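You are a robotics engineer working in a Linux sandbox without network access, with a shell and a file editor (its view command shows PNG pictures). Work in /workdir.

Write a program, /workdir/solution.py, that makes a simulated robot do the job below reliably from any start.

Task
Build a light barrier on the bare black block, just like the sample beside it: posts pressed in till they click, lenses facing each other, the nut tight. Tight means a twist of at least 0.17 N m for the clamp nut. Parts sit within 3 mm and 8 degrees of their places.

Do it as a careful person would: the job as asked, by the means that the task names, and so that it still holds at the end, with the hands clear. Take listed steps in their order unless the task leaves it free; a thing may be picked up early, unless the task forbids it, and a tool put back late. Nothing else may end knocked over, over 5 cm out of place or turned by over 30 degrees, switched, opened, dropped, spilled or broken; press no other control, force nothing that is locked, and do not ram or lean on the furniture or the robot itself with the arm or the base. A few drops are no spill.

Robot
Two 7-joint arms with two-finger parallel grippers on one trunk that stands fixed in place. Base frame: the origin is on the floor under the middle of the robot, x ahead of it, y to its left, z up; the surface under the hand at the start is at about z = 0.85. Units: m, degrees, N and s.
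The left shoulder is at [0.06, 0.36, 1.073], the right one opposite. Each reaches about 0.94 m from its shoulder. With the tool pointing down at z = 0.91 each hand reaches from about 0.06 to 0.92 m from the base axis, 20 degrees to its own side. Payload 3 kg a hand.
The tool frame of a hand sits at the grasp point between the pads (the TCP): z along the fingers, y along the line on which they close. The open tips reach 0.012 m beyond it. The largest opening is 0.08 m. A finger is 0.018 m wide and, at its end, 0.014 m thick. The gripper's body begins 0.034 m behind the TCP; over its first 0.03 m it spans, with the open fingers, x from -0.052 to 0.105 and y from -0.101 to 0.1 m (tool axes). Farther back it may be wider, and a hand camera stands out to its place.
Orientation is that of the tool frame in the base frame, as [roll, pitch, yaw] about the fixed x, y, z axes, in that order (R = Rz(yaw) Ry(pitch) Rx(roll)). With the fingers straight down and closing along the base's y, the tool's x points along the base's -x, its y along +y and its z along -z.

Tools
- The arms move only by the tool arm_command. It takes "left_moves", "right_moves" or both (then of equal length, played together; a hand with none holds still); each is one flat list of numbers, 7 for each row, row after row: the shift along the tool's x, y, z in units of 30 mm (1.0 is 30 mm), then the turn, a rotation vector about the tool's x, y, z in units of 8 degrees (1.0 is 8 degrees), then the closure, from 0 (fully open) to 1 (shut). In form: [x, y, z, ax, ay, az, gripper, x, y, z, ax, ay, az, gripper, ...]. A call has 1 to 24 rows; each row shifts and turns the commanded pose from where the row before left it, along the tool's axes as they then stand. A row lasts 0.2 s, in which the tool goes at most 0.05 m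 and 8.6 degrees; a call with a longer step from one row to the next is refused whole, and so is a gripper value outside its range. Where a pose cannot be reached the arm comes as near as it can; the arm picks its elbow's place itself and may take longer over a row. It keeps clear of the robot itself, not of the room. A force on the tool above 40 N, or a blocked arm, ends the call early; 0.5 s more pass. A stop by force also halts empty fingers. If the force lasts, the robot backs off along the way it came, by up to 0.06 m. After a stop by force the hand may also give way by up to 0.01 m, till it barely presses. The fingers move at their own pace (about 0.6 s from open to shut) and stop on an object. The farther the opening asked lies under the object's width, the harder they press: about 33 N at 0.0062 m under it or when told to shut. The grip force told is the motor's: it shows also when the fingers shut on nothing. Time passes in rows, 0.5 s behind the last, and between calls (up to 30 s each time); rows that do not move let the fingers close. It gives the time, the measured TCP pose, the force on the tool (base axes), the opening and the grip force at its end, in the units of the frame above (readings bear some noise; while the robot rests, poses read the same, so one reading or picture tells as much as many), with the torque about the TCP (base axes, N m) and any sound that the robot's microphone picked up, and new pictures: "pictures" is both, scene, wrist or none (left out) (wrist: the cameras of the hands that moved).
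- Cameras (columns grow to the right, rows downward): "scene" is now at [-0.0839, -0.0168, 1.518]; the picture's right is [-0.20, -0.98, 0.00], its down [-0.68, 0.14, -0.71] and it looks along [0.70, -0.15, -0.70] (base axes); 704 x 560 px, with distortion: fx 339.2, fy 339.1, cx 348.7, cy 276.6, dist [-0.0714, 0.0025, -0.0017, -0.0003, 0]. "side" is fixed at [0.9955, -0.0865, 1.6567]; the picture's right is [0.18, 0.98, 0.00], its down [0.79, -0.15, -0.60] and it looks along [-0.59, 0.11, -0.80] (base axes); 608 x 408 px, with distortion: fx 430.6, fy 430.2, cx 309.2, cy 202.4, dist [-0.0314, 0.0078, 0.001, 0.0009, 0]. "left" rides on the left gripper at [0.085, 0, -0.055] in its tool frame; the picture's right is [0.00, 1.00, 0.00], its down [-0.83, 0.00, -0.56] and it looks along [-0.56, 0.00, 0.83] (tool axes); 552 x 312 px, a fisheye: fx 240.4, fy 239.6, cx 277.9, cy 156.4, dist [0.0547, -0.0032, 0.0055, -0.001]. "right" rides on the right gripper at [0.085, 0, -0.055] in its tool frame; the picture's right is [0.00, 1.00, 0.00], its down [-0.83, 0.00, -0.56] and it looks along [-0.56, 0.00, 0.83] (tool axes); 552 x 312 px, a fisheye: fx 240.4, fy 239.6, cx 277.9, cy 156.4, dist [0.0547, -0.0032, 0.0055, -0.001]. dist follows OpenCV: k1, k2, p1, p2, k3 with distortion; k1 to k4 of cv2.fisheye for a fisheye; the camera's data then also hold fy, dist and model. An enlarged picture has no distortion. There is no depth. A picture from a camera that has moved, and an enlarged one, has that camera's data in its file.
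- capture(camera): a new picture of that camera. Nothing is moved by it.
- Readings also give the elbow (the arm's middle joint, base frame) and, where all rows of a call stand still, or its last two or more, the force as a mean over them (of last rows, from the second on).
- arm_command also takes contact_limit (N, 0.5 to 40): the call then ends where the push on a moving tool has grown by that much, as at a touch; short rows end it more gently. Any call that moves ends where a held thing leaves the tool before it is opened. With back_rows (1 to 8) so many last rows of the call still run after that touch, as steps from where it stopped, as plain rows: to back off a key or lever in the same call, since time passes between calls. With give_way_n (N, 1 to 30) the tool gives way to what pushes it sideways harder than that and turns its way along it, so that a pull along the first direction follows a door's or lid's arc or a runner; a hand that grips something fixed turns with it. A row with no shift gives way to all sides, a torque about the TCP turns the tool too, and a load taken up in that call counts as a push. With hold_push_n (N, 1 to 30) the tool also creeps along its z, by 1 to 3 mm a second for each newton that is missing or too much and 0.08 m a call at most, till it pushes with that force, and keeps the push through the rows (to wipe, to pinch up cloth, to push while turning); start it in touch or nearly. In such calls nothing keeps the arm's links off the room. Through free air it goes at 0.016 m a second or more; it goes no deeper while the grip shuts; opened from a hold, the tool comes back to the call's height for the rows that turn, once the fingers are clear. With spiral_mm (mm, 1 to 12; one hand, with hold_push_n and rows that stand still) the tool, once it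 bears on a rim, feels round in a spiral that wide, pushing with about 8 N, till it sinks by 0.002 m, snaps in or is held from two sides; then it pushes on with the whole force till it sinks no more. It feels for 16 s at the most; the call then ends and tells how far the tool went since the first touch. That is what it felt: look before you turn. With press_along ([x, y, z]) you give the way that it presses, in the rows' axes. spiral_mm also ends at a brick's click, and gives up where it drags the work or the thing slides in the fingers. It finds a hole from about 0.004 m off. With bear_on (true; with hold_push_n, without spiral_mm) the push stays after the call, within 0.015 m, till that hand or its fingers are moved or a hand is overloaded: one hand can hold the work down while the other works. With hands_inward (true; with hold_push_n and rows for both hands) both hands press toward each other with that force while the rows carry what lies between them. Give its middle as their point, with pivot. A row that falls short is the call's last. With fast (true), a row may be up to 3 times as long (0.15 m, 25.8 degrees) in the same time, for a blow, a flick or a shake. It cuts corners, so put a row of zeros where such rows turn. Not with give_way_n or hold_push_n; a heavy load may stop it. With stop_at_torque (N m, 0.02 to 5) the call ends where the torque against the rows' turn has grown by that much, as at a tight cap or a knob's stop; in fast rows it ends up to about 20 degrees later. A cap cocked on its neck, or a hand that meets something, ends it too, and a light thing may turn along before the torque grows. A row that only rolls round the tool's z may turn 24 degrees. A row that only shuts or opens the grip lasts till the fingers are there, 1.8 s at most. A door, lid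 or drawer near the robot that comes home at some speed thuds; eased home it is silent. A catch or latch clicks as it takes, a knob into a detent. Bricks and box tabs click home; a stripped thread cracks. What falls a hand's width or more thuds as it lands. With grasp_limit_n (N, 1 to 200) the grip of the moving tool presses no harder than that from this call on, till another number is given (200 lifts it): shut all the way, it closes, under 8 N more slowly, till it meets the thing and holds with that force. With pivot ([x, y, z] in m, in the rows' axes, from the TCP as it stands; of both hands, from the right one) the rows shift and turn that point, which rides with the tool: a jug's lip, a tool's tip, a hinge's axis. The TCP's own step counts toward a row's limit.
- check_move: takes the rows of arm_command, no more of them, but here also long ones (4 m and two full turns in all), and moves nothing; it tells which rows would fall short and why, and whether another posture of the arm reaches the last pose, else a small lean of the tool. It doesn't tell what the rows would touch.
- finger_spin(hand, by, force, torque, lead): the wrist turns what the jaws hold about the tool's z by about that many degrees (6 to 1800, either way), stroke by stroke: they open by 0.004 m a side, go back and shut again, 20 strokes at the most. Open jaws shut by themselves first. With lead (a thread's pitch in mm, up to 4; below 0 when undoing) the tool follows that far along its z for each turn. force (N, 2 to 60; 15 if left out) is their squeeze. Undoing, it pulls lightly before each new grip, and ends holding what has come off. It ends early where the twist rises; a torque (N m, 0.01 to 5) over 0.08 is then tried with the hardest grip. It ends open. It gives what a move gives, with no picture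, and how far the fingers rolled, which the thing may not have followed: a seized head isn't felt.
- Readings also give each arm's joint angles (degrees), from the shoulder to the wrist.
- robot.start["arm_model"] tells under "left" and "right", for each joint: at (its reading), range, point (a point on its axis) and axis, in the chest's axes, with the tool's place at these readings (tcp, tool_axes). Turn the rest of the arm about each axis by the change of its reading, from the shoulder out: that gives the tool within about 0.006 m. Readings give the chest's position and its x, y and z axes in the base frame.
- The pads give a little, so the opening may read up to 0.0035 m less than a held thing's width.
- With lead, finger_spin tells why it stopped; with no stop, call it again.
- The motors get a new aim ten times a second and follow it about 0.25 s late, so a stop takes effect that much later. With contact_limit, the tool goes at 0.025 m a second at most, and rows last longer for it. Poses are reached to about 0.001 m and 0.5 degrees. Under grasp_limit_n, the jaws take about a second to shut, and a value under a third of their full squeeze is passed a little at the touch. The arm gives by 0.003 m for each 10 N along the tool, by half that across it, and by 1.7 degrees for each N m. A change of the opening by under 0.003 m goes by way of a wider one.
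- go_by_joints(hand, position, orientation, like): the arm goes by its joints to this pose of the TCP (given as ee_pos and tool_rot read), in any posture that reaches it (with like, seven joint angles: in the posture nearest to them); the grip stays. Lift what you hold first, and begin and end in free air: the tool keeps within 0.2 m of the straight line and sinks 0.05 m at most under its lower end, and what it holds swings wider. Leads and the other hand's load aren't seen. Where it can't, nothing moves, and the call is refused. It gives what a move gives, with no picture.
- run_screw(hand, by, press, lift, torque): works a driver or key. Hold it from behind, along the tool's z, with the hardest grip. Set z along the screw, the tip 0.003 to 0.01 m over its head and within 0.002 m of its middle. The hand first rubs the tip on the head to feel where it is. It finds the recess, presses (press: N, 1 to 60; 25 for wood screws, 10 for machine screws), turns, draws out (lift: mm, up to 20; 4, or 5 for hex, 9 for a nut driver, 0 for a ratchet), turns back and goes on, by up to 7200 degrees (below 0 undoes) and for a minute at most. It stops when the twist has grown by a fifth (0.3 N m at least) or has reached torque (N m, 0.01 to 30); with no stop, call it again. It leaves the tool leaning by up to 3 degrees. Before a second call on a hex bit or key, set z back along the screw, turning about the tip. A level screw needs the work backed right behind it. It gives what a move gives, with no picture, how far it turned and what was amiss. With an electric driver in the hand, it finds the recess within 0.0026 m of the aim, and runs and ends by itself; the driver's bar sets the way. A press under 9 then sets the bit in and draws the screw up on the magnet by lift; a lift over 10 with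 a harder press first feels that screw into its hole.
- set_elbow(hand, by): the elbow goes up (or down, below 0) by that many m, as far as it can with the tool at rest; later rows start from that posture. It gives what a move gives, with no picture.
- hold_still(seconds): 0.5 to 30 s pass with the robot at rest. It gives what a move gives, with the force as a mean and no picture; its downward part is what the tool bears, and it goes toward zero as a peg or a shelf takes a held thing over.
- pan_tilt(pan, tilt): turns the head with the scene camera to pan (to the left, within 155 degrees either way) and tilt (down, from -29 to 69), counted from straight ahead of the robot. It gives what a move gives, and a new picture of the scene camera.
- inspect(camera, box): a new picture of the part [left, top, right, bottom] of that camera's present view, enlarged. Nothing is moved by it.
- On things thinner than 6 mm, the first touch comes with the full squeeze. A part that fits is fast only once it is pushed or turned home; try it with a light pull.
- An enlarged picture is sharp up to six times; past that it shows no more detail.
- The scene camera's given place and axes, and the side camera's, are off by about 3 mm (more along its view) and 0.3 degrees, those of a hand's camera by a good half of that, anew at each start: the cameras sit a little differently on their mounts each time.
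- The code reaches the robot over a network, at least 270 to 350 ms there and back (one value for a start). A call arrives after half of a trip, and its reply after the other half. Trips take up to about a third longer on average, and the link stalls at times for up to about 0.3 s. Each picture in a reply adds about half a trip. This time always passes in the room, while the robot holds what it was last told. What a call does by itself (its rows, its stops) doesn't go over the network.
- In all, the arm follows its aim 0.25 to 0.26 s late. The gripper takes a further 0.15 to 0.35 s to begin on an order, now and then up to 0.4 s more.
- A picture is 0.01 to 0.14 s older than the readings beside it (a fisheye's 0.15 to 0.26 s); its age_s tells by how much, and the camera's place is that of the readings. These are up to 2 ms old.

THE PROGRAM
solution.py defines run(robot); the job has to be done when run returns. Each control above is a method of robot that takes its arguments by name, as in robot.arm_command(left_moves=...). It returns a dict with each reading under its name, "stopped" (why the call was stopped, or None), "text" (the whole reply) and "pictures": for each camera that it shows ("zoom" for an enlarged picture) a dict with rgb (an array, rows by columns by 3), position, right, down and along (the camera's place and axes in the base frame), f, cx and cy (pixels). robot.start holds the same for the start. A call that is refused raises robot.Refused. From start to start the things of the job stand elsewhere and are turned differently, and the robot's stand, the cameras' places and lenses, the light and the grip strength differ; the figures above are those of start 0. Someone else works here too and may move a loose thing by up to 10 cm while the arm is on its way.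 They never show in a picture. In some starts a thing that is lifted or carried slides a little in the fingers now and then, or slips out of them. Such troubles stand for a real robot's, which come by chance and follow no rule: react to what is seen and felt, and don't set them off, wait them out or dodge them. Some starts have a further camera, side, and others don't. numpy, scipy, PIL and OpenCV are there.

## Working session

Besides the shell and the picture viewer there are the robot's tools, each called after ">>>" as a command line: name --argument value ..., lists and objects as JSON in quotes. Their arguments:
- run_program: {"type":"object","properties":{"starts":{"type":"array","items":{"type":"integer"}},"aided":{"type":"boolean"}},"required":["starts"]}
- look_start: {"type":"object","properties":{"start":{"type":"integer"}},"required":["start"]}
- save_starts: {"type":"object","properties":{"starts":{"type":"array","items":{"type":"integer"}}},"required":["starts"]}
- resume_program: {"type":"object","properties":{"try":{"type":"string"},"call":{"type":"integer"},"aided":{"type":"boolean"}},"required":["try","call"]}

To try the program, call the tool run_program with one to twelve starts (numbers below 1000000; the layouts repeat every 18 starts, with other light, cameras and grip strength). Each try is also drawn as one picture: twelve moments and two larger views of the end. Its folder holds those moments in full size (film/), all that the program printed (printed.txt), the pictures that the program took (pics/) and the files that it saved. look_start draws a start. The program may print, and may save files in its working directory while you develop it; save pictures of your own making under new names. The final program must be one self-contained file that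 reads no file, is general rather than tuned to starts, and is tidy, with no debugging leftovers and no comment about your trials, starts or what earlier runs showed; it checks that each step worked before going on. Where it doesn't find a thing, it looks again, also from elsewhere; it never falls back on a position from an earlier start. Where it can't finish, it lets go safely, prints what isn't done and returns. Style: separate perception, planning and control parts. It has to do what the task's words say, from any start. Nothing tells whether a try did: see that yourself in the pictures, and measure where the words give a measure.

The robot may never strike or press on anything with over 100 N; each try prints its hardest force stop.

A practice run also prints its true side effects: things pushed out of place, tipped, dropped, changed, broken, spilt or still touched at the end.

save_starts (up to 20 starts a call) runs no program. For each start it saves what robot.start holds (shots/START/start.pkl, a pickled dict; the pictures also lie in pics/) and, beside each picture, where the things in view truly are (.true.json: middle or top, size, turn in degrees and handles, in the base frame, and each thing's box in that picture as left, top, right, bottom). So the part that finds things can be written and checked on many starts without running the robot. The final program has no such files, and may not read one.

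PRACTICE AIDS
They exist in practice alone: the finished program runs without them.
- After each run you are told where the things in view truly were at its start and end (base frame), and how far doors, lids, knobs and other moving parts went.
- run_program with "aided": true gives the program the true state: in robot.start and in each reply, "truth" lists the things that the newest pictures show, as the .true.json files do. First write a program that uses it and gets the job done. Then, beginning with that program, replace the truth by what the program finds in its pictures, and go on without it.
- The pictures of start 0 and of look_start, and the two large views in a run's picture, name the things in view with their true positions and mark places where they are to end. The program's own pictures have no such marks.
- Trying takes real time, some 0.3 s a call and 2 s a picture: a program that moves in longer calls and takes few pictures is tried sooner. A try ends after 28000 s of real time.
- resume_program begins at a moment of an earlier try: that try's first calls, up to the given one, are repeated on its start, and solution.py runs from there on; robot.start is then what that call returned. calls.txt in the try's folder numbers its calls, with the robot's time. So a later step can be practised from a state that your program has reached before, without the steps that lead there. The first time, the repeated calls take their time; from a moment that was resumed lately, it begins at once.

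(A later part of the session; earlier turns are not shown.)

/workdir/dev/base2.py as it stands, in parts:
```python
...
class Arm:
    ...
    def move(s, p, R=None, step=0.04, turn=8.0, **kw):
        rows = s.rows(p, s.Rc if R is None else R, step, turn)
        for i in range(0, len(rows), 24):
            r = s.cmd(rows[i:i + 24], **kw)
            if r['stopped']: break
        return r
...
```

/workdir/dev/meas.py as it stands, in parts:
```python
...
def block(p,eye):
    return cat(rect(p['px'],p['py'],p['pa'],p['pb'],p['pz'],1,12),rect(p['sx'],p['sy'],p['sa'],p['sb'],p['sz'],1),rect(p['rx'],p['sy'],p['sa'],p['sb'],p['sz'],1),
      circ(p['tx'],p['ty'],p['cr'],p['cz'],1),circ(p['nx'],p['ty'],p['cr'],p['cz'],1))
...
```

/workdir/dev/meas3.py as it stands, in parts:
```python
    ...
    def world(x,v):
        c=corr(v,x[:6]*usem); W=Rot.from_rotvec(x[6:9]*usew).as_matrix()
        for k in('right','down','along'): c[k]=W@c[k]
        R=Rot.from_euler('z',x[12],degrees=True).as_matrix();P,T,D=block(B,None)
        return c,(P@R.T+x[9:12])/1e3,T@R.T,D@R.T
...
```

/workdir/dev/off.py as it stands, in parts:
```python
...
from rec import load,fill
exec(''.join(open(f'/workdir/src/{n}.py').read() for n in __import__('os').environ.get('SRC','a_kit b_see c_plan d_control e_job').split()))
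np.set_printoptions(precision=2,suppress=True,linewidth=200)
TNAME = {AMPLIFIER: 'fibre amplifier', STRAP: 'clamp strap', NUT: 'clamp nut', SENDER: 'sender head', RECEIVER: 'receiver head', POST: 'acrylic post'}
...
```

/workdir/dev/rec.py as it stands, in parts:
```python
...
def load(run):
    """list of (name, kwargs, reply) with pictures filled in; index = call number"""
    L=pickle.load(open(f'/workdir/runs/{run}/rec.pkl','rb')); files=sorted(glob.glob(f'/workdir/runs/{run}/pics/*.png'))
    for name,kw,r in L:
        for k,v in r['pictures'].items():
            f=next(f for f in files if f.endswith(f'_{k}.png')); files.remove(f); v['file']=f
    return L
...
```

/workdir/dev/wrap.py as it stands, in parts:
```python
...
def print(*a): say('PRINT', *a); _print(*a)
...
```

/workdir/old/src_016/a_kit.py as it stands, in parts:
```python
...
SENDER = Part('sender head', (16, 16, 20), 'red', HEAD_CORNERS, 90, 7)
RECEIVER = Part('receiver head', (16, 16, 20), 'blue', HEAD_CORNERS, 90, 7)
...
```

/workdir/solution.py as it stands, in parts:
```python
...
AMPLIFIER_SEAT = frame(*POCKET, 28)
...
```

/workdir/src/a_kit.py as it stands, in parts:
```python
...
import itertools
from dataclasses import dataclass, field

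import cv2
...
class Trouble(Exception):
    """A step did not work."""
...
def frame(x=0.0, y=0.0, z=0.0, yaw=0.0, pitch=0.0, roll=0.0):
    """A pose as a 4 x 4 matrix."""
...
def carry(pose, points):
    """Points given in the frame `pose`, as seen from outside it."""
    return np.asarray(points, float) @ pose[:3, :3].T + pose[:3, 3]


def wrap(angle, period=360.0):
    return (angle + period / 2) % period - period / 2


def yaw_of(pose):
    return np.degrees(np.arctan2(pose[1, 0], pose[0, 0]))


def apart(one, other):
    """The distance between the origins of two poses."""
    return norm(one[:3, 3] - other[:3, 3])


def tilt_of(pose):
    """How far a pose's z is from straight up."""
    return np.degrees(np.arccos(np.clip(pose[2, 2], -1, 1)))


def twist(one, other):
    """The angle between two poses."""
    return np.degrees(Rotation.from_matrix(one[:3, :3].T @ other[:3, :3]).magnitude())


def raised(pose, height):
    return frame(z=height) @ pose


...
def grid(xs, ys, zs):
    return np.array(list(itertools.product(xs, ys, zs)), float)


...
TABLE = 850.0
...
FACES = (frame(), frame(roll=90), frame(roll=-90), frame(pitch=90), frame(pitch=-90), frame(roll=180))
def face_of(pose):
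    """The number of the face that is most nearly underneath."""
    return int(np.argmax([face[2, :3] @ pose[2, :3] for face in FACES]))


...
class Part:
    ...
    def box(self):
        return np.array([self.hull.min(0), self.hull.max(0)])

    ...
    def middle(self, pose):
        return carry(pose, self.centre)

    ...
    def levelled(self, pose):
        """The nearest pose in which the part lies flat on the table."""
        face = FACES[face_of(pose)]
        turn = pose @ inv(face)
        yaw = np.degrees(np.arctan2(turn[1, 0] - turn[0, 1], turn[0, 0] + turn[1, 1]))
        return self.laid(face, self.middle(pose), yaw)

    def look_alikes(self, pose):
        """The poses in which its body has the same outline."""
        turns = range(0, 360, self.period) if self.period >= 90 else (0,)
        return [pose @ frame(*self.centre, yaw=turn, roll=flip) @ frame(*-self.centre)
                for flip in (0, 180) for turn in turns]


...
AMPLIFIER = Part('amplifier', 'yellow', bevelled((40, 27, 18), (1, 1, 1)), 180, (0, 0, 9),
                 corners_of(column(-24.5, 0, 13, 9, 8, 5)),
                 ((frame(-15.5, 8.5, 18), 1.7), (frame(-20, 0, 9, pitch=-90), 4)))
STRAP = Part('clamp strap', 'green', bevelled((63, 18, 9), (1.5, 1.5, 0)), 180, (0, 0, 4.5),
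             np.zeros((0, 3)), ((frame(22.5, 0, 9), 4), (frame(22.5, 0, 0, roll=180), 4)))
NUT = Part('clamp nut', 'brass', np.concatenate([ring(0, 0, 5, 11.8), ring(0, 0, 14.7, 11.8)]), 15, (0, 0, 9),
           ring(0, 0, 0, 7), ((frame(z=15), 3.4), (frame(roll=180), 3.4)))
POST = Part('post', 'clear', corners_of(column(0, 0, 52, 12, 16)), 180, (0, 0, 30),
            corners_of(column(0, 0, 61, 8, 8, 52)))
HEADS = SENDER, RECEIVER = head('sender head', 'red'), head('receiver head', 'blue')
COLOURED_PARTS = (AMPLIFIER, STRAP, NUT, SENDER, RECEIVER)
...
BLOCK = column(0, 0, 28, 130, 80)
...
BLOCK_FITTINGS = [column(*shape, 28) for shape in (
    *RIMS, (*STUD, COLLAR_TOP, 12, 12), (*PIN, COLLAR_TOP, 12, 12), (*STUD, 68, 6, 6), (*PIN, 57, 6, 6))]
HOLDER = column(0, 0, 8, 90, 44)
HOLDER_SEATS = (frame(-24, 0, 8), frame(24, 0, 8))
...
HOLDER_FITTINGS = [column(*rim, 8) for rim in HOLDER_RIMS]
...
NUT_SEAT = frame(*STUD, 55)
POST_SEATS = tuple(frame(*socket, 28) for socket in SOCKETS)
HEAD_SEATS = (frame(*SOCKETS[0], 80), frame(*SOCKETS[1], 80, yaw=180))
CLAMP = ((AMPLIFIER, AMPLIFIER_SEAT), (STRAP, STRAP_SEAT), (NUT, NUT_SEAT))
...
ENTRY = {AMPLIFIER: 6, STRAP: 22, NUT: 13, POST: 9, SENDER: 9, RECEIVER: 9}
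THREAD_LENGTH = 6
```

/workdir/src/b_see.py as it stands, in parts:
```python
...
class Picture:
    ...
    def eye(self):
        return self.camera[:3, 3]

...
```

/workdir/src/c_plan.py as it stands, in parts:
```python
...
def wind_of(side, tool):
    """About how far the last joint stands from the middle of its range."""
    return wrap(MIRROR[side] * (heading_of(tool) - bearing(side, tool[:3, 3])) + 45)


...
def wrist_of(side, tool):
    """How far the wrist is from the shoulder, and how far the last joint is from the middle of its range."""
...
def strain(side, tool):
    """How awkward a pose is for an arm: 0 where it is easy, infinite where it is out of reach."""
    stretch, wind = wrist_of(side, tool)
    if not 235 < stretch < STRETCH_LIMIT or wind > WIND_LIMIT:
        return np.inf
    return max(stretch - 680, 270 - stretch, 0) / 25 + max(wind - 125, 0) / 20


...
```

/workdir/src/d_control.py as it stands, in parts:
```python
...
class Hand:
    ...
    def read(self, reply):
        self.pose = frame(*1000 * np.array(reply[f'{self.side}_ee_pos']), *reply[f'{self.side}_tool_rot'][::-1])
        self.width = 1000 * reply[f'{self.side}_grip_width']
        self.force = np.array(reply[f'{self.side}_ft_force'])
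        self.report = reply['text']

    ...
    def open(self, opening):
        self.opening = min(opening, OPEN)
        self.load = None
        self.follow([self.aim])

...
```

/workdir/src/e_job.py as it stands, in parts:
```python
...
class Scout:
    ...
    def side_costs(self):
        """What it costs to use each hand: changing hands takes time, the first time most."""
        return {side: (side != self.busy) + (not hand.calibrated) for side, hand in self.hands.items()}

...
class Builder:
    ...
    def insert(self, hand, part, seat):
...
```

```bash
cd /workdir && cat > /tmp/a.py <<'EOF'
import pickle,collections,re
exec(''.join(open(f'/workdir/old/src_016/{n}.py').read() for n in 'a_kit b_see c_plan'.split()))
O=pickle.load(open('runs/018_start0/out.pkl','rb'))
C=collections.Counter(); bad=[]
for side,g,lean,n,r in O:
    ok='every row is in reach' in r.get('text','')
    m=strain(side,g)<np.inf and strain(side,raised(g,70))<np.inf
    C[(int(lean),m,ok)]+=1
    if m and not ok: bad.append((side,lean,np.round(g[:2,3]),np.round(wrist_of(side,g)),round(wind_of(side,g)),n,(r.get('text') or r.get('refused'))[:230].replace('\n',' / ')))
for k in sorted(C): print(k,C[k],end='; ')
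print()
for b in sorted(bad,key=lambda b:b[1])[:40]: print(*b)
EOF
python3 /tmp/a.py
```

```text
(-68, False, False) 5; (-68, False, True) 3; (-68, True, False) 1; (-68, True, True) 63; (-55, False, False) 4; (-55, False, True) 7; (-55, True, False) 1; (-55, True, True) 31; (-43, False, False) 3; (-43, False, True) 3; (-43, True, False) 1; (-43, np.True_, True) 61; (0, False, False) 1; (0, False, True) 1; (0, np.True_, True) 31; (22, False, False) 1; (22, False, True) 1; (22, True, True) 34; (47, False, False) 3; (47, False, True) 8; (47, True, True) 57; (55, False, False) 2; (55, False, True) 5; (55, np.True_, False) 1; (55, True, True) 24; 
right -68 [481. 295.] [676.  58.] -58 19 right hand would fall short: row 14, 15, 16, 17, 18, 19 (row 14: the arm would meet the other arm; short by 0.048 m and 11.0 degrees; another posture of the arm reaches the last pose)
left -55 [ 324. -190.] [518.  55.] -55 17 left hand would fall short: row 15, 16, 17 (row 15: the arm would meet the other arm; short by 0.025 m and 7.0 degrees; no clear posture reaches the last pose from here; it does with the tool turned by [-8.0, -2.0, -12.0] degrees 
left -43 [ 347. -170.] [664.  19.] 19 17 left hand would fall short: row 15 (row 15: the arm would meet the other arm; short by 0.005 m and 1.0 degrees; another posture of the arm reaches the last pose)
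right 55 [358. 258.] [627. 146.] 137 18 right hand would fall short: row 16, 17, 18 (row 16: the arm would meet the other arm; short by 0.041 m and 3.0 degrees; no clear posture reaches the last pose from here; it does with the tool turned by [10.0, 7.0, 9.0] degrees ab
```

```bash
cd /workdir && cat > /tmp/b.py <<'EOF'
import pickle,glob,re,collections
C=collections.Counter()
for f in glob.glob('runs/01[67]*/rec.pkl'):
    for n,kw,r in pickle.load(open(f,'rb')):
        for l in r['text'].split('\n'):
            if not l.startswith(('t:','left_','right_','chest','head pan')) and 'joints allow' not in l:
                C[(n,tuple(k for k in kw if 'moves' not in k and n!='inspect'),re.sub(r'-?\d+(\.\d+)?','#',l).replace('left hand','X hand').replace('right hand','X hand'))]+=1
for k,v in C.most_common(): print(v,k)
L=pickle.load(open('runs/016_start1/rec.pkl','rb'))
print([k for k in L[224][2] if k not in('text','truth')])
print([(i,L[i][2]['right_wrist_torque'][2]) for i in range(181,200)])
EOF
python3 /tmp/b.py | cut -c1-520; sed -n '/#8[0-5] /p' runs/016_start2/log.txt | cut -c1-200; python3 dev/rec.py 016_start2 82 85 | cut -c1-250
```

```text
882 ('inspect', (), '# times; it has an f, cx and cy of its own')
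36 ('arm_command', ('hold_push_n', 'press_along', 'spiral_mm'), 'stopped in row # (X hand): it sank and bears again, or is held from two sides; the commanded pose is now the measured one')
25 ('arm_command', ('stop_at_torque',), 'stopped in row # (X hand): the torque grew by the amount asked; the commanded pose is now the measured one')
20 ('arm_command', ('hold_push_n', 'press_along', 'spiral_mm'), 'the left tool went since the first touch: [#, #, #]')
19 ('arm_command', ('hold_push_n', 'press_along', 'spiral_mm'), 'the right tool went since the first touch: [#, #, #]')
19 ('arm_command', (), 'stops so far: #, the hardest at # N')
12 ('arm_command', ('contact_limit',), "stopped in row # (X hand): the force on the tool changed by as much as was asked; the commanded pose now lies on the row's line, as far along as the tool got")
10 ('arm_command', ('hold_push_n', 'press_along', 'spiral_mm'), 'heard: snap')
2 ('arm_command', (), 'stopped in row # (X hand): the held thing left the tool; the commanded pose is now the measured one')
2 ('arm_command', (), 'X hand out of reach, approached as far as the arm can: row # (row #: the arm is stretched; short by # m and # degrees)')
2 ('arm_command', ('contact_limit',), 'stops so far: #, the hardest at # N')
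1 ('arm_command', (), 'stopped in row # (X hand): the force on the tool passed its limit at # N (the readings are from after the stop); the commanded pose is now the measured one')
1 ('arm_command', ('grasp_limit_n',), 'stops so far: #, the hardest at # N')
1 ('pan_tilt', ('pan', 'tilt'), 'stops so far: #, the hardest at # N')
['stopped', 't', 'left_ee_pos', 'left_tool_rot', 'left_ft_force', 'left_mean force', 'left_wrist_torque', 'left_grip_width', 'left_grasp_force', 'left_joint angles', 'left_elbow', 'right_ee_pos', 'right_tool_rot', 'right_ft_force', 'right_mean force', 'right_wrist_torque', 'right_grip_width', 'right_grasp_force', 'right_joint angles', 'right_elbow', "right joints allow a turn about the tool's z of", 'the right tool went since the first touch', 'chest position', 'chest axes', 'head pan, tilt', 'heard', 'stopped in r
[(181, 0.02), (182, -0.01), (183, 0.0), (184, -0.01), (185, -0.01), (186, 0.01), (187, -0.01), (188, -0.01), (189, -0.06), (190, 0.01), (191, 0.04), (192, -0.12), (193, 0.03), (194, -0.05), (195, -0.03), (196, 0.01), (197, -0.09), (198, -0.01), (199, 0.0)]
 154.3 #80 fit_part yellow [ 0.2  0.1 -0.3  0.3] 0.86 err [-0.4 -0.4  0.3] 0.1
 154.3 #80 insert done
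 154.3 #80 mount done
 157.6 #82 fit_part green [-0.3  0.3  0.6] 1.00 err [0.1 0.3 0.5] 179.6
 157.6 #82 plan_step clamp strap left cost 0.2 lean 0 turn -0 at [ 0.   0.  13.5] 
 161.6 #84 fit_part green [-0.9  0.4  0.3] 1.00 err [-0.8  0.7  0.5] -0.2
 164.3 #85     {'contact_limit': 8} stopped in row 5 (left hand): the force on the tool changed by as much as was asked; the commanded pose now lies on the row's line, as far along as th []
 164.3 #85 TROUBLE pick the fingers met something on their way to the clamp strap
 164.3 #85 PRINT Trying again: the fingers met something on their way to the clamp strap.
82 inspect {'camera': 'left', 'box': [191, 69, 368, 247]}
83 13 {} 161.6 [0.4671, -0.0396, 0.8848] [179.8, 0.0, 38.3] [0.1, -0.2, 0.2] 0.03 [-97.4, -24.4, 141.5, 122.3, 23.4, 40.4, -113.2] ["left joints allow a turn about the tool's z of: [100.0, -250.0]"]
84 inspect {'camera': 'left', 'box': [195, 109, 370, 284]}
85 5 {'contact_limit': 8} 164.3 [0.4657, -0.0391, 0.8623] [179.9, 0.0, 38.5] [0.0, 0.3, 0.4] 0.0303 [-96.9, -27.7, 141.5, 122.2, 27.5, 38.7, -115.6] ["left joints allow a turn about the tool's z of: [100.0, -260.0]", "stopped in row 5 (left hand): th
```

```bash
cd /workdir && cat > src/c_plan.py <<'EOF'


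# ======================================================================================
# Planning
# ======================================================================================

SHOULDERS = {'left': np.array([60, 360, 1073.0]), 'right': np.array([60, -360, 1073.0])}
MIRROR = {'left': 1, 'right': -1}
FINGERS_DOWN = frame(pitch=180)
CAMERA_MOUNT = frame(85, 0, -55, yaw=90, roll=-34.235)
WIND_LIMIT = 147            # how far the last joint may turn from the middle of its range
STRETCH_LIMIT = 710         # how far the wrist may be from the shoulder
TILT_LIMIT = 72             # how far the fingers may point away from straight down
OPEN = 80.0
FINGER_ROOM = 12            # how much wider than a part the fingers open
NOWHERE = np.zeros((0, 3))


# ---- The arms and the hands ----------------------------------------------------------------

def tool_pose(x, y, z, heading, lean=0.0):
    """Fingers down and leaning towards `heading`, which is also the way the hand's camera looks."""
    return frame(x, y, z, heading, -lean) @ FINGERS_DOWN


def parking_pose(side):
    return tool_pose(360, 430 * MIRROR[side], TABLE + 300, 0)


def backed_off(tool, distance):
    """The pose from which the pads come down to this one without moving sideways."""
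    up = np.array([0, 0, 1]) - tool[2, 1] * tool[:3, 1]
    return frame(*distance * up / norm(up)) @ tool


def heading_of(tool):
    return np.degrees(np.arctan2(-tool[0, 1], tool[1, 1]))


def bearing(side, point):
    return np.degrees(np.arctan2(*(point[:2] - SHOULDERS[side][:2])[::-1]))


def wind_of(side, tool):
    """About how far the last joint stands from the middle of its range."""
    return wrap(MIRROR[side] * (heading_of(tool) - bearing(side, tool[:3, 3])) + 45)


def heading_at(side, point, wind):
    return bearing(side, point) + MIRROR[side] * (wind - 45)


def wrist_of(side, tool):
    """How far the wrist is from the shoulder, and how far the last joint is from the middle of its range."""
    axis = tool[:3, 2]
    reach = tool[:3, 3] - 207 * axis - SHOULDERS[side]
    outward = reach - (reach @ axis) * axis
    outward /= norm(outward)
    roll = np.degrees(np.arctan2(-outward @ tool[:3, 1], -outward @ tool[:3, 0]))
    return norm(reach - 88 * outward), max(abs(wrap(MIRROR[side] * roll + 45)), abs(wind_of(side, tool)))


def strain(side, tool):
    """How awkward a pose is for an arm: 0 where it is easy, infinite where it is out of reach."""
    stretch, wind = wrist_of(side, tool)
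    tilt = 180 - tilt_of(tool)
    if not 235 < stretch < STRETCH_LIMIT or wind > WIND_LIMIT or tilt > TILT_LIMIT:
        return np.inf
    return max(stretch - 680, 270 - stretch, 0) / 25 + max(wind - 125, 0) / 20 + tilt / 45 + max(tilt - 45, 0) / 8


def hand_boxes(opening):
    """The room that a hand takes up, as (low, high) corners in the tool's frame: fingers, then body."""
    pad = opening / 2
    fingers = [((-9, pad, -10), (9, pad + 14, 12)), ((-11, pad, -34), (11, pad + 26, -10))]
    fingers += [((x0, -y1, z0), (x1, -y0, z1)) for (x0, y0, z0), (x1, y1, z1) in fingers]
    body = [((-22, -103, -60), (22, 103, -36)), ((-30, -103, -105), (30, 103, -60)), ((-53, -21, -105), (0, 21, -38)),
            ((65, -16, -80), (106, 16, -34)), ((0, -7, -105), (80, 7, -60)), ((-65, -65, -200), (65, 65, -105))]
    return np.array(fingers + body, float)


def headroom(pose, boxes):
    """How high above the table the lowest corner of these boxes is."""
    return pose[2, 3] + np.minimum(boxes[:, 0] * pose[2, :3], boxes[:, 1] * pose[2, :3]).sum(1).min() - TABLE


def gaps(points, pose, boxes):
    """The least distance, up to 30, from the points to each of the boxes given in the frame `pose`."""
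    points = points[points[:, 2] > TABLE + headroom(pose, boxes) - 30]
    local = (points - pose[:3, 3]) @ pose[:3, :3]
    local = local[((local > boxes[:, 0].min(0) - 30) & (local < boxes[:, 1].max(0) + 30)).all(1)][:, None]
    outside = np.maximum(np.maximum(boxes[:, 0] - local, local - boxes[:, 1]), 0)
    return np.sqrt(np.einsum('pbk,pbk->pb', outside, outside).min(0, initial=900.0))


def awkwardness(side, tool, width, obstacles, margin):
    """How awkward it is to come down to this pose round a part; infinite if it cannot be done.

    The fingers would like to keep `margin` away from the obstacles.
    """
    boxes = hand_boxes(width + FINGER_ROOM)
    tips, body = headroom(tool, boxes[:4]), headroom(tool, boxes[4:])
    if tips < 0.9 or body < 3.5:
        return np.inf
    cost = max(strain(side, tool), strain(side, raised(tool, max(TABLE + 125 - tool[2, 3], 0))))
    for height in (0, 15, 30, 50) if tool[2, 2] > -0.999 else (0,):
        if cost == np.inf:
            break
        room = gaps(obstacles, backed_off(tool, height), boxes)
        if room[:4].min() < 1.2 or room[4:].min() < 3.5:
            return np.inf
        if height == 0:
            cost += (max(3 - tips, 0) / 4 + max(10 - min(body, *room[4:]), 0) / 3
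                     + max(margin - room[:4].min(), 0) ** 2 / 5)
    return cost


# ---- The things on the table ---------------------------------------------------------------

def surface(box, spacing=5.0):
    """Points on the faces of a box."""
    points = grid(*(np.linspace(low, high, int((high - low) / spacing) + 2) for low, high in zip(*box)))
    return points[(np.isclose(points, box[0]) | np.isclose(points, box[1])).any(1)]


BLOCK_POINTS = np.concatenate([surface(BLOCK, 7), *map(surface, BLOCK_FITTINGS)])
HOLDER_POINTS = np.concatenate([surface(HOLDER), *map(surface, HOLDER_FITTINGS)])
PART_POINTS = {part: surface(part.box) for part in (*COLOURED_PARTS, POST)}


@dataclass
class World:
    """What is known of the things on the table."""
    block: np.ndarray = None
    sample: np.ndarray = None
    holder: np.ndarray = None
    design: list = field(default_factory=lambda: [*CLAMP, *zip(HEADS, HEAD_SEATS)])    # the sample's parts and seats
    mounted: list = field(default_factory=list)                 # those of them that are on the block
    loose: dict = field(default_factory=dict)                   # part: its pose; a post only if out of the holder
    stocked: list = field(default_factory=lambda: list(HOLDER_SEATS))
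    clutter: np.ndarray = field(default_factory=NOWHERE.copy)   # points on other things
    bare_table: np.ndarray = field(default_factory=NOWHERE.copy)
    mishaps: list = field(default_factory=list)                 # poses of the tool at which a grasp failed

    def placed(self, but=None):
        """Every part that is not in a hand, with its pose, but for the one at the pose `but`."""
        parts = list(self.loose.items())
        for base, seats in ((self.block, self.mounted), (self.sample, self.design),
                            (self.holder, [(POST, seat) for seat in self.stocked])):
            parts += [(part, base @ seat) for part, seat in seats if base is not None]
        return [(part, pose) for part, pose in parts if but is None or apart(pose, but) > 2]

    def bases(self):
        """The pose, the body, the fittings and the points of the block, the sample and the holder."""
        shapes = [(BLOCK, BLOCK_FITTINGS, BLOCK_POINTS)] * 2 + [(HOLDER, HOLDER_FITTINGS, HOLDER_POINTS)]
        return [(pose, *shape) for pose, shape in zip((self.block, self.sample, self.holder), shapes)
                if pose is not None]

    def obstacles(self, but=None):
        return np.concatenate([self.clutter, *(carry(pose, points) for pose, *_, points in self.bases()),
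                               *(carry(pose, PART_POINTS[part]) for part, pose in self.placed(but))])

    def opaque_parts(self, but=None):
        return [carry(pose, part.hull) for part, pose in self.placed(but) if part is not POST]

    def rivals(self, part):
        """The corners of the other parts that have about the colour of this loose one."""
        return [carry(pose, other.hull) for other, pose in self.placed(self.loose.get(part))
                if other is part or {other, part} == {AMPLIFIER, NUT}]

    def take(self, part, pose):
        """Notes that the part at this pose is now in a hand."""
        if self.loose.pop(part, None) is None:
            self.stocked = [seat for seat in self.stocked if apart(self.holder @ seat, pose) > 10]

    def shift_rough_places(self, shift):
        """Corrects what has only been seen from afar."""
        self.sample, self.holder = frame(*shift) @ self.sample, frame(*shift) @ self.holder
        self.loose = {part: frame(*shift) @ pose for part, pose in self.loose.items()}
        self.clutter, self.bare_table = self.clutter + shift, self.bare_table + shift


# ---- Routes and views ----------------------------------------------------------------------

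def between(side, start, end, step=40.0, turn=8.0):
    """Poses on the straight way from `start` to `end`, turning the way that the wrist allows."""
    winds = wind_of(side, start), wind_of(side, end)
    leans = [Rotation.from_matrix((frame(yaw=-heading_of(pose)) @ pose)[:3, :3]) for pose in (start, end)]
    change = (leans[1] * leans[0].inv()).as_rotvec()
    swing = MIRROR[side] * (winds[1] - winds[0]) + bearing(side, end[:3, 3]) - bearing(side, start[:3, 3])
    if apart(start, end) < 60 and twist(start, end) < 20:
        swing = wrap(swing)
    count = int(max(apart(start, end) / step, (abs(swing) + np.degrees(norm(change))) / turn)) + 1
    poses = []
    for share in np.arange(1, count + 1) / count:
        pose = frame(*(start[:3, 3] + share * (end[:3, 3] - start[:3, 3])), heading_of(start) + share * swing)
        pose[:3, :3] = pose[:3, :3] @ (Rotation.from_rotvec(share * change) * leans[0]).as_matrix()
        poses.append(pose)
    return poses


def through(side, corners, step, turn):
    """Poses on the way through the corners. Each corner comes twice, so that the arm does not cut it."""
    poses = [corners[0]]
    for corner in corners[1:]:
        if apart(poses[-1], corner) > 0.5 or twist(poses[-1], corner) > 0.5:
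            poses += between(side, poses[-1], corner, step, turn) + [corner]
    return poses


def plan_route(side, start, goal, obstacles, opening, load=None):
    """Waypoints up, across and down, as low as is clear of things.

    `load` is the part in the hand and its pose in the tool's frame.
    """
    boxes = hand_boxes(opening)

    def clear(tool):
        shapes = [(tool, boxes)] + ([(tool @ load[1], load[0].box[None])] if load else [])
        return all(headroom(*shape) > 20 and gaps(obstacles, *shape).min() > 11 for shape in shapes)

    def overstretch(corners):
        return max(wrist_of(side, pose)[0] for pose in through(side, corners, 20, 8)) - STRETCH_LIMIT - 3

    inward = SHOULDERS[side][:2] - (start[:2, 3] + goal[:2, 3]) / 2
    for height in min(start[2, 3], goal[2, 3]) + np.arange(0, 260, 8):
        first, last = (raised(pose, max(height - pose[2, 3], 0)) for pose in (start, goal))
        if clear(first) and clear(last):
            bends = [frame(*bend * inward / norm(inward)) for bend in (0, 30, 60, 100, 150)]
            ways = [[first, bend @ first, bend @ last, last] for bend in bends]
            corners = next((way for way in ways if overstretch(way) < 0), ways[-1])
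            if all(map(clear, through(side, corners, 12, 7))):
                return [start, *corners, goal]
    raise Trouble(f'there is no clear way for the {side} hand')


def plan_look(side, point, heading, height, obstacles):
    """A pose, turned as nearly to `heading` as may be, from which a hand sees the point."""
    boxes = hand_boxes(OPEN)
    toward = SHOULDERS[side][:2] - point[:2]
    others = obstacles[norm(obstacles - point, axis=1) > 30] - point
    options = itertools.product(range(-180, 180, 15), (0, 25, 50, 75, 100, 130, -30, -60))
    for turn, back in sorted(options, key=lambda option: abs(option[0]) + abs(option[1])):
        tool = tool_pose(*(point[:2] + back * toward / norm(toward)), point[2] + height, heading + turn)
        while gaps(obstacles, tool, boxes).min() < 12:
            tool = raised(tool, 8)
        camera = tool @ CAMERA_MOUNT
        right, down, ahead = carry(inv(camera), point)
        sight = (camera[:3, 3] - point) / norm(camera[:3, 3] - point)
        depth = others @ sight
        blocked = (depth > 0) & (norm(others - depth[:, None] * sight, axis=1) < 12)
        if (abs(right) < 0.5 * ahead and -0.3 < down / ahead < 0.33 and not blocked.any()
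                and max(strain(side, tool), strain(side, raised(tool, 30))) < np.inf):
            return tool
    raise Trouble(f'the {side} hand cannot get a view')


def fresh_heading(side, tool, point, pictures):
    """A heading, not far for the wrist, from which to see a point otherwise than in these pictures."""
    used = [np.degrees(np.arctan2(*(point - picture.eye)[1::-1])) for picture in pictures]

    def merit(wind):
        novelty = min([abs(wrap(heading_at(side, point, wind) - heading)) for heading in used] + [110])
        return novelty - abs(wind - wind_of(side, tool)) / 10 - abs(wind) / 8

    return heading_at(side, point, max(range(-130, 131, 10), key=merit))


def quarters(area):
    """Four overlapping pieces of an area."""
    halves = [((low, low + 0.6 * (high - low)), (high - 0.6 * (high - low), high)) for low, high in area]
    return list(itertools.product(*halves))


# ---- Grasps and transfers ------------------------------------------------------------------

LEANS = (0, 8, -8, 15, -15, 22, -22, 29, -29, 35, -35, 43, -43)
DEPTHS = (8, 6, 4.5, 3, 1, -2)      # how far the fingertips reach below a part's core
SHIFTS = (0, 4, -4, 8, -8, 15, -15, 22, -22)
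SKEWS = (0, 20, -20, 35, -35)


@dataclass
class Grasp:
    in_part: np.ndarray     # the tool's pose in the part's frame
    lean: float
    width: float
    cost: float
    square: bool            # the pads lie flat on the part's body, so that it can be placed exactly
    skew: bool              # they meet its edges, which only serves to fetch it out of a corner


@functools.lru_cache(None)
def grasps_of(part, face):
    """The ways to hold a part that lies on this face, the plainest first."""
    is_round = part is NUT and face in (0, 5)
    grasps = []
    for turn, skew in itertools.product(range(0, 360, 30 if is_round else 90), SKEWS[:1 if is_round else None]):
        laid = frame(yaw=turn) @ FACES[face] @ frame(*-np.array(part.core))
        body, hull = carry(laid, part.corners), carry(laid, part.hull)
        length, width, _ = np.ptp(hull, axis=0)
        cos, sin = np.cos(np.radians(skew)), abs(np.sin(np.radians(skew)))
        across = min(width * cos + length * sin, (width + 18 * sin) / cos)
        square = not skew and width < np.ptp(body[:, 1]) + 0.5
        flank = body[body[:, 1] > body[:, 1].max() - 1, 2].max()    # how high its side reaches above the core
        room = max(np.ptp(body[:, 0]) / 2 - 4.5, 4) if square else 0 if skew else 4
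        depths = [depth for depth in DEPTHS if depth + flank >= 4.5 and hull[:, 2].min() < -depth - 1]
        for shift, depth, lean in itertools.product([at for at in SHIFTS if abs(at) <= room], depths, LEANS):
            height = 12 * np.cos(np.radians(lean)) + 9 * abs(np.sin(np.radians(lean))) - depth
            tool = tool_pose(shift, hull[:, 1].max() - width / 2, height, skew, lean)
            cost = (across / 15 + 12 / (depth + flank) + abs(shift) / 6 + (abs(lean) + 5 * bool(lean)) / 12
                    + 4 * (not square) + abs(skew) / 10)
            if carry(inv(tool), hull)[:, 2].min() > -33 and across + 6 < OPEN:
                grasps.append(Grasp(inv(laid) @ tool, lean, across, cost, square, bool(skew)))
    return sorted(grasps, key=lambda grasp: grasp.cost)


def seating_grasps(part, face):
    """Those ways to hold a part on this face in which it could be stood upright."""
    grasps = [grasp for lying_on in {0, face} for grasp in grasps_of(part, lying_on)
              if grasp.square and tilt_of(grasp.in_part) > 180 - TILT_LIMIT
              and tilt_of(FACES[face] @ grasp.in_part) > 180 - TILT_LIMIT]
    return sorted(grasps, key=lambda grasp: grasp.cost)


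@dataclass
class Transfer:
    side: str
    grasp: Grasp
    source: np.ndarray
    target: np.ndarray
    cost: float
    final: bool = False     # the target is the part's seat


def cheapest(transfers):
    return min(filter(None, transfers), key=lambda transfer: transfer.cost, default=None)


def alike(part, pose):
    """The poses that put a part in the same place."""
    turns = {NUT: range(0, 360, 45), POST: (0, 180)}.get(part, (0,))
    return [pose @ frame(yaw=turn) for turn in turns]


def free_spots(world, obstacles, near, count):
    """Bare places on the table, some way apart, the nearest first."""
    chosen = []
    for spot in world.bare_table[np.argsort(norm(world.bare_table - near, axis=1))]:
        if (len(chosen) < count and all(norm(spot - other) > 30 for other in chosen)
                and norm(obstacles[:, :2] - spot[:2], axis=1).min() > 42):
            chosen.append(spot)
    return chosen


def tumbles(part, grasp):
    """Yields (turn, landing, cost): ways to let a part go so far tipped that it falls on to its next face."""
    for lean in (22, 29, 35, -43, -49, -55):
        swing = lean - grasp.lean
        turn = tool_pose(0, 0, 0, 0, lean) @ inv(grasp.in_part)
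        turn[:3, 3] = 0
        points = carry(turn, part.hull - part.centre)
        if np.sign(swing) * points[points[:, 2].argmin(), 0] > 1.5:
            yield turn, frame(pitch=swing - 90 * np.sign(swing)) @ turn, (90 - abs(swing)) / 15


class Move:
    """Works out how to take a part from where it lies towards its seat."""

    def __init__(self, part, source, seat, world, side_costs):
        self.part, self.source, self.seat, self.world, self.side_costs = part, source, seat, world, side_costs
        self.face = face_of(source)
        self.obstacles = world.obstacles(but=source)

    def holds(self, pose, grasps, margin):
        """Yields (side, grasp, cost) for each way to have the fingers round the part at `pose`."""
        for grasp, (side, side_cost) in itertools.product(grasps, self.side_costs.items()):
            tool = pose @ grasp.in_part
            cost = side_cost + grasp.cost + awkwardness(side, tool, grasp.width, self.obstacles, margin)
            if cost < np.inf:
                failures = sum(apart(tool, other) < 15 and twist(tool, other) < 25 for other in self.world.mishaps)
                yield side, grasp, cost + 3 * failures

    def best_transfer(self, source, holds, targets, margin):
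        """The easiest way to take the part from `source` to one of `targets` with one of the holds, or None."""
        best = Transfer(None, None, source, None, np.inf)
        for side, grasp, cost in holds:
            if grasp.cost >= best.cost:
                break
            for target in targets if cost < best.cost else ():
                place = target @ grasp.in_part
                total = (cost + awkwardness(side, place, grasp.width, self.obstacles, margin)
                         + abs(wind_of(side, place) - wind_of(side, source @ grasp.in_part)) / 400)
                if total < best.cost:
                    best = Transfer(side, grasp, source, target, total)
        return best if best.side else None

    def direct(self):
        """A transfer straight to the seat, or None."""
        picks = self.holds(self.source, seating_grasps(self.part, self.face), 6)
        transfer = self.best_transfer(self.source, picks, alike(self.part, self.seat), 2.4)
        return transfer and replace(transfer, final=True)

    def detour(self):
        """A transfer to a bare place from where the way is easier, or None. Its cost covers all the way."""
        picks = sorted(self.holds(self.source, grasps_of(self.part, self.face), 6), key=lambda hold: hold[2])
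        spots = free_spots(self.world, self.obstacles, (self.source[:3, 3] + self.seat[:3, 3]) / 2, 16)
        return cheapest([self.relay(sorted(picks[:12], key=lambda hold: hold[1].cost), spots),
                         self.tumble(picks, spots) if self.face else None])

    def relay(self, picks, spots):
        """Lays the part down on the same face, if possible so that it can go on to its seat from there."""
        seats = alike(self.part, self.seat)[:2]
        placings = [(seat, list(itertools.islice(self.holds(seat, seating_grasps(self.part, self.face), 2.4), 10)))
                    for seat in seats]
        options = []
        for spot, yaw in itertools.product(spots, range(0, 360, 30)):
            first = self.best_transfer(self.source, picks, [self.part.laid(FACES[self.face], spot, yaw)], 6)
            if first and first.cost + 4 < min([option.cost for option in options], default=np.inf):
                second = cheapest(self.best_transfer(seat, holds, [first.target], 6) for seat, holds in placings)
                options.append(replace(first, cost=first.cost + (second.cost if second else 60) + len(options) / 100))
        return cheapest(options)

    def tumble(self, picks, spots):
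        """Tips the part on to a face that is nearer to upright."""
        ways = []
        for side, grasp, cost in picks:
            for turn, landing, extra in () if grasp.skew else tumbles(self.part, grasp):
                tool = self.part.laid(turn) @ grasp.in_part
                drop = max(4.5 - headroom(tool, hand_boxes(0)[4:]), 1.5 - headroom(tool, hand_boxes(0)[:4]), 0)
                if tilt_of(landing) < tilt_of(FACES[self.face]) - 45 and drop < 13:
                    ways.append((cost + extra + drop / 4 + 4 + tilt_of(landing) / 9, side, grasp, turn, drop))
        return cheapest(
            self.best_transfer(self.source, [(side, grasp, cost)], [
                raised(self.part.laid(turn, spot, yaw), drop) for spot in spots for yaw in range(0, 360, 30)], 12)
            for cost, side, grasp, turn, drop in sorted(ways, key=lambda way: way[0])[:8])


def plan_step(part, sources, seat, world, side_costs):
    """The next transfer that brings a part from one of the sources towards its seat."""
    moves = [Move(part, source, seat, world, side_costs) for source in sources]
    best = cheapest(move.direct() for move in moves)
    if best is None or best.cost > 11 and part is not POST:
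        detour = cheapest(move.detour() for move in moves)
        best = detour if best is None or detour and detour.cost + 2 < best.cost else best
    if best is None:
        raise Trouble(f'there is no way to take hold of the {part.name}')
    return best


def plan_put_down(side, tool, load, width, world):
    """A pose on the bare table at which to be rid of the part in a hand, or None."""
    part, held = load
    obstacles = world.obstacles()
    spots = free_spots(world, obstacles, tool[:3, 3], 12)
    for drop, face in itertools.product((0, 6, 12, 24), FACES):
        targets = [raised(part.laid(face, spot, yaw), drop) for spot in spots for yaw in range(0, 360, 30)]
        costs = [awkwardness(side, target @ inv(held), width, obstacles, 12) + apart(target, tool) / 100
                 + abs(wind_of(side, target @ inv(held)) - wind_of(side, tool)) / 200 for target in targets]
        if min(costs, default=np.inf) < np.inf:
            return targets[int(np.argmin(costs))]
    return None


def plan_nut_grip(nut, stroke, world, side_costs):
    """The side and the pose with which to begin a clockwise stroke on the nut at this pose."""
    obstacles, place = world.obstacles(but=nut), carry(world.block @ NUT_SEAT, (0, 0, NUT_GRIP))
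    options = []
    for side, wind in itertools.product(side_costs, range(-140, 141, 10)):
        start = tool_pose(*place, heading_at(side, place, wind))
        costs = [awkwardness(side, start @ frame(yaw=angle), NUT_WIDTH - 2, obstacles, 6)
                 for angle in np.linspace(0, stroke, stroke // 10 + 1)]
        options.append((max(costs) + side_costs[side], side, start))
    cost, side, start = min(options, key=lambda option: option[0])
    if cost == np.inf:
        raise Trouble('there is no room to turn the nut')
    return side, start
EOF
python3 - <<'EOF'
import re
p='/workdir/src/a_kit.py'; s=open(p).read()
s=s.replace("from dataclasses import dataclass, field\n","from dataclasses import dataclass, field, replace\n")
s=s.replace("THREAD_LENGTH = 6","THREAD_LENGTH = 6\nNUT_WIDTH = 23.6\nNUT_GRIP = 18               # the tool's height above the nut's seat at which the fingertips pass over the pin")
s=s.replace('''    def look_alikes(self, pose):''','''    def settled(self, pose):
        """A measured pose, made exact if the part lies flat on the table or on the block."""
        if self.period < 90:    # it is round, so let its y be level
            pose = pose @ frame(yaw=np.degrees(np.arctan2(pose[2, 1], pose[2, 0])))
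        flats = [raised(self.levelled(pose), level) for level in (0, BLOCK[1, 2])]
        return next((flat for flat in flats if twist(flat, pose) < 6 and apart(flat, pose) < 3), pose)

    def look_alikes(self, pose):''')
open(p,'w').write(s)
EOF
cat > dev/t_plan.py <<'EOF'
import os; os.environ.setdefault('SRC','a_kit b_see c_plan')
from off import *
def truth0(s):
    import json
    T={}
    for f in glob.glob(f'/workdir/shots/{s%18}/pics/*.true.json')+glob.glob(f'/workdir/shots/{s%18}/*.true.json'):
        j=json.load(open(f)); 
        for t in (j if isinstance(j,list) else j.get('things',j.get('truth'))): T.setdefault(t['name'],t)
    return T
def tp(T,n):
    t=T[n]; return frame(t['centre'][0]*1e3,t['centre'][1]*1e3,850,t['yaw'])@frame(x={'fibre amplifier':4.5,'sender head':-3.5,'receiver head':-3.5}.get(n,0))
def world0(s,rng=None):
    T=truth0(s)
    if 'post holder' not in T: T['post holder']=dict(centre=[.778,-.079],yaw=-45)
    w=World(tp(T,'barrier block'),tp(T,'sample barrier'),tp(T,'post holder'))
    w.design=list(CLAMP)+[(POST,x) for x in POST_SEATS]+list(zip((SENDER,RECEIVER),HEAD_SEATS))
    w.loose={q:tp(T,TNAME[q]) for q in COLOURED_PARTS}
    c=np.array(T['seat cable plug']['centre'][:2])*1e3; n=np.array([1,1])/2**.5
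    g=grid(range(200,950,12),range(-350,350,12),[850]); d=(c-g[:,:2])@n
    hull=cv2.convexHull(np.float32([P[:2,3] for P in [w.block,w.sample,w.holder,*w.loose.values()]]))
    w.bare_table=np.array([p for p,dd in zip(g,d) if 170<dd<345 and cv2.pointPolygonTest(hull,(float(p[0]),float(p[1])),True)>-25])
    w.c=c
    return w
def desc(part,p):
    G=p.grasp; T=p.target@G.in_part
    return f"{part.name[-3:] if 'clamp' in part.name else part.name[:3]} {p.side[0].upper()}{p.cost:.0f}"+(f' l{G.lean}' if G.lean else '')+('' if G.square else ' K' if G.skew else ' X')+('' if p.final else ' REL')+(f' t{180-tilt_of(T):.0f}' if abs(180-tilt_of(T)-abs(G.lean))>1 else '')
def land(part,P):
    flat=part.levelled(P)
    if twist(flat,P)<1: return flat
    best=None
    for f in FACES:   # nearest face by the 90-degree rule
        pass
    return flat
def sim(w,drop=None):
    side='left'; out=[]; t0=time.time()
    for i,(part,seat) in enumerate(w.design):
        if drop and drop[0]==i:
            if part is POST: del w.stocked[0]
            w.loose.pop(part,None); drop[1](w,part,seat)
        for k in range(5):
            if drop and drop[0]!=i: p=None; break
            costs={k:0 if k==side else 1 for k in SHOULDERS}
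            srcs=[w.loose[part]] if part in w.loose else [w.holder@x for x in w.stocked]
            try: p=plan_step(part,srcs,w.block@seat,w,costs)
            except Trouble: out.append(part.name[:3]+' NONE'); p=None; break
            side=p.side; out.append(desc(part,p)); w.take(part,p.source)
            if p.final: break
            w.loose[part]=land(part,p.target)
            if not G_moved(p): pass
        else: out.append('LOOP')
        if p is None: w.take(part,w.holder@w.stocked[0] if part is POST and w.stocked else np.eye(4)) if part in w.loose or part is POST else 0
        w.loose.pop(part,None)
        w.mounted.append((part,seat))
        if not drop and (part is NUT or i==6):
            try: sd,st=plan_nut_grip(w.block@NUT_SEAT,240 if part is NUT else 40,w,costs); out.append(f'T{sd[0].upper()}{wind_of(sd,st):.0f}')
            except Trouble: out.append('T NONE')
    return out,time.time()-t0
def G_moved(p): return True
if __name__=='__main__':
    if len(sys.argv)==1:
        for s in range(18):
            out,t=sim(world0(s)); print(s,' | '.join(out),'%.1fs'%t,flush=True)
    else:
        for s in range(int(sys.argv[1]),int(sys.argv[2])):
            rng=np.random.default_rng(s); w=world0(s); i=[0,1,2,3,4,5,6,3,4][s%9]; info=[]
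            def drop(w,part,seat):
                O=w.obstacles(); face=rng.choice({POST:[0,1,2,3,4,1,3],STRAP:[0,1],NUT:[0,3,5,5],AMPLIFIER:[0,1,2,5,4]}.get(part,[0,1,2,4,5]))
                while True:
                    P=part.laid(FACES[face],w.block[:2,3]+rng.uniform(-130,130,2),rng.uniform(0,360)); on=np.all(np.abs(carry(inv(w.block),part.middle(P))[:2])<[60,35])
                    if on: P=raised(P,28.3)
                    Q=O[O[:,2]>879] if on else O
                    if (w.c-P[:2,3])@np.array([1,1])/2**.5<375 and gaps(Q,P,part.box[None]).min()>1.5 and (on or np.any(np.abs(carry(inv(w.block),part.middle(P))[:2])>[65,40])): break
                w.loose[part]=P; info.append(f'f{face} gap{gaps(Q,P,part.box[None]).min():.0f}'+' ON'*bool(on))
            out,t=sim(w,(i,drop)); print(s,*info,' | '.join(out),'%.0fs'%t,flush=True)
EOF
ls shots/0 shots/0/pics; cd dev; timeout 550 python3 t_plan.py
```

```text
shots/0:
pics
start.pkl

shots/0/pics:
000_left.json
000_left.png
000_left.true.json
000_right.json
000_right.png
000_right.true.json
000_scene.json
000_scene.png
000_scene.true.json
000_side.json
000_side.png
000_side.true.json
0 amp L3 | rap L3 | nut L3 | TL120 | pos L2 | pos R3 | sen R4 | rec R2 | TR-10 4.8s
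1 amp L3 | rap R5 | nut R3 | TR-110 | pos R2 | pos R2 | sen R2 | rec R8 X REL | rec R2 | TR80 17.1s
2 amp L6 | rap L3 | nut L3 | TL100 | pos R3 | pos R1 | sen R2 | rec R6 | TR70 7.9s
3 amp L3 | rap L3 | nut L3 | TL110 | pos L1 | pos L1 | sen R3 | rec R2 | TR60 3.8s
4 amp R12 l-22 | rap R7 | nut R3 | TR-110 | pos R2 | pos R2 | sen R2 | rec R4 | TR50 28.1s
5 amp R4 | rap R4 | nut R3 | TR-120 | pos R2 | pos R1 | sen R2 | rec R3 | TR40 5.2s
6 amp NONE | rap L5 | nut R7 l8 | TL130 | pos R3 | pos R2 | sen R4 | rec R7 l15 | TR-120 44.6s
7 amp L4 | rap L3 | nut L3 | TL100 | pos L2 | pos R5 l15 | sen R17 l-29 K REL | sen L3 | rec R7 REL | rec L4 | TR70 24.5s
8 amp L6 REL | amp L3 | rap L7 | nut L3 | TL100 | pos L2 | pos L1 | sen R5 REL | sen R2 | rec R8 l-22 | TR90 42.2s
9 amp L4 | rap L7 | nut L3 | TL100 | pos L2 | pos L4 l-8 | sen L5 | rec L6 REL | rec L3 | TL80 26.0s
10 amp L10 l-43 | rap L6 | nut L3 | TL130 | pos L2 | pos R2 | sen R4 | rec R3 | TR-10 13.1s
11 amp L3 | rap R5 | nut R3 | TR-110 | pos R1 | pos R1 | sen R5 l22 | rec R2 | TR-120 6.2s
12 amp L3 | rap L7 | nut L4 l8 | TL100 | pos R3 | pos R1 | sen R2 | rec R6 l-22 | TR70 12.7s
13 amp L3 | rap L4 | nut L3 | TL100 | pos R3 | pos R1 | sen R5 l-8 | rec R2 | TR-120 7.0s
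14 amp L3 | rap L3 | nut L4 | TL100 | pos R3 | pos R2 | sen R2 | rec R5 | TR80 9.2s
15 amp L10 l15 | rap L5 | nut L3 | TL100 | pos L2 | pos L1 | sen L3 | rec L7 l-22 | TL90 11.0s
16 amp L12 l-29 | rap L6 l8 | nut L3 | TL140 | pos L2 | pos R2 | sen R2 | rec R3 | TR-10 29.1s
17 amp L3 | rap L4 | nut L5 | TL100 | pos R3 | pos R3 | sen R10 X REL | sen R4 | rec R3 | TR60 26.4s
```

```bash
cd /workdir/dev && cat > /tmp/c.py <<'EOF'
import sys; sys.path.insert(0,'/workdir/dev')
from t_plan import *
for s in (6,10,16,4,15):
    w=world0(s); part=AMPLIFIER
    print(s,'sample in block frame',(inv(w.block)@w.sample)[:2,3],wrap(yaw_of(w.sample)-yaw_of(w.block)),'block',w.block[:2,3],yaw_of(w.block))
    m=Move(part,w.loose[part],w.block@AMPLIFIER_SEAT,w,{'left':0,'right':1})
    H=sorted(m.holds(m.seat,seating_grasps(part,0),2.4),key=lambda h:h[2]); print(len(H),[(a,g.lean,np.round(g.in_part[:3,3]),round(heading_of(g.in_part)),round(c,1)) for a,g,c in H[:4]])
    H=sorted(m.holds(m.source,grasps_of(part,0),6),key=lambda h:h[2]); print(len(H),[(a,g.lean,np.round(g.in_part[:3,3]),round(heading_of(g.in_part)),round(c,1)) for a,g,c in H[:3]], len(free_spots(w,m.obstacles,m.source[:3,3],16)))
EOF
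timeout 500 python3 /tmp/c.py
```

```text
6 sample in block frame [ -53.03 -117.22] 9.0 block [677.  75.] -53.99999999999999
4 [('left', -35, array([15.,  0., 23.]), 0, np.float64(12.9)), ('left', -35, array([15.,  0., 26.]), 0, np.float64(13.1)), ('right', -35, array([15.,  0., 23.]), 0, np.float64(13.3)), ('right', -35, array([15.,  0., 26.]), 0, np.float64(13.4))]
382 [('left', 15, array([-4., -0., 17.]), -90, np.float64(10.1)), ('left', 8, array([-4.,  4., 18.]), -90, np.float64(10.2)), ('left', 8, array([-4.,  4., 16.]), -90, np.float64(10.2))] 2
10 sample in block frame [  16.34 -143.77] 100.0 block [573. 123.] -137.0
39 [('left', -43, array([-4., -0., 18.]), -180, np.float64(8.3)), ('left', -43, array([-4., -0., 19.]), -180, np.float64(8.4)), ('left', -43, array([-4., -0., 21.]), -180, np.float64(8.5)), ('left', -43, array([ 0.,  0., 18.]), -180, np.float64(8.6))]
2839 [('left', 0, array([ 0.,  0., 15.]), -180, np.float64(2.7)), ('left', 0, array([ 0.,  0., 16.]), -180, np.float64(2.8)), ('left', 0, array([ 0.,  0., 18.]), -180, np.float64(2.9))] 11
16 sample in block frame [  11.29 -169.25] 88.0 block [563. -30.] -146.0
135 [('left', -43, array([ 0.,  0., 18.]), -180, np.float64(7.6)), ('left', 35, array([-4.,  0., 19.]), 0, np.float64(7.7)), ('left', -35, array([-4., -0., 19.]), -180, np.float64(7.7)), ('left', 35, array([-4.,  0., 18.]), 0, np.float64(7.7))]
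594 [('left', -22, array([-15.,  -0.,  20.]), -180, np.float64(10.3)), ('left', 0, array([-4.,  4., 16.]), -90, np.float64(10.4)), ('left', 0, array([-4.,  4., 18.]), -90, np.float64(10.4))] 1
4 sample in block frame [-167.77  -42.96] 5.0 block [629.  42.] -43.0
353 [('right', 0, array([ 0.,  0., 15.]), -180, np.float64(3.7)), ('right', 0, array([ 0.,  0., 16.]), -180, np.float64(3.8)), ('right', 0, array([ 0.,  0., 18.]), -180, np.float64(4.0)), ('right', 0, array([ 0.,  0., 20.]), -180, np.float64(4.2))]
978 [('left', 0, array([-4., -0., 15.]), 90, np.float64(9.7)), ('left', 0, array([-4., -0., 16.]), 90, np.float64(9.8)), ('left', 0, array([-4., -0., 18.]), 90, np.float64(10.0))] 3
15 sample in block frame [-181.81  -41.79] -19.0 block [510. 142.] -38.0
522 [('right', 0, array([ 0.,  0., 15.]), -180, np.float64(3.7)), ('left', 0, array([ 0.,  0., 15.]), -180, np.float64(3.8)), ('right', 0, array([ 0.,  0., 16.]), -180, np.float64(3.8)), ('left', 0, array([ 0.,  0., 16.]), -180, np.float64(3.9))]
1309 [('left', 15, array([15.,  0., 17.]), -180, np.float64(8.2)), ('left', 15, array([15.,  0., 18.]), -180, np.float64(8.4)), ('left', 0, array([-4., -0., 15.]), -90, np.float64(8.4))] 0
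```

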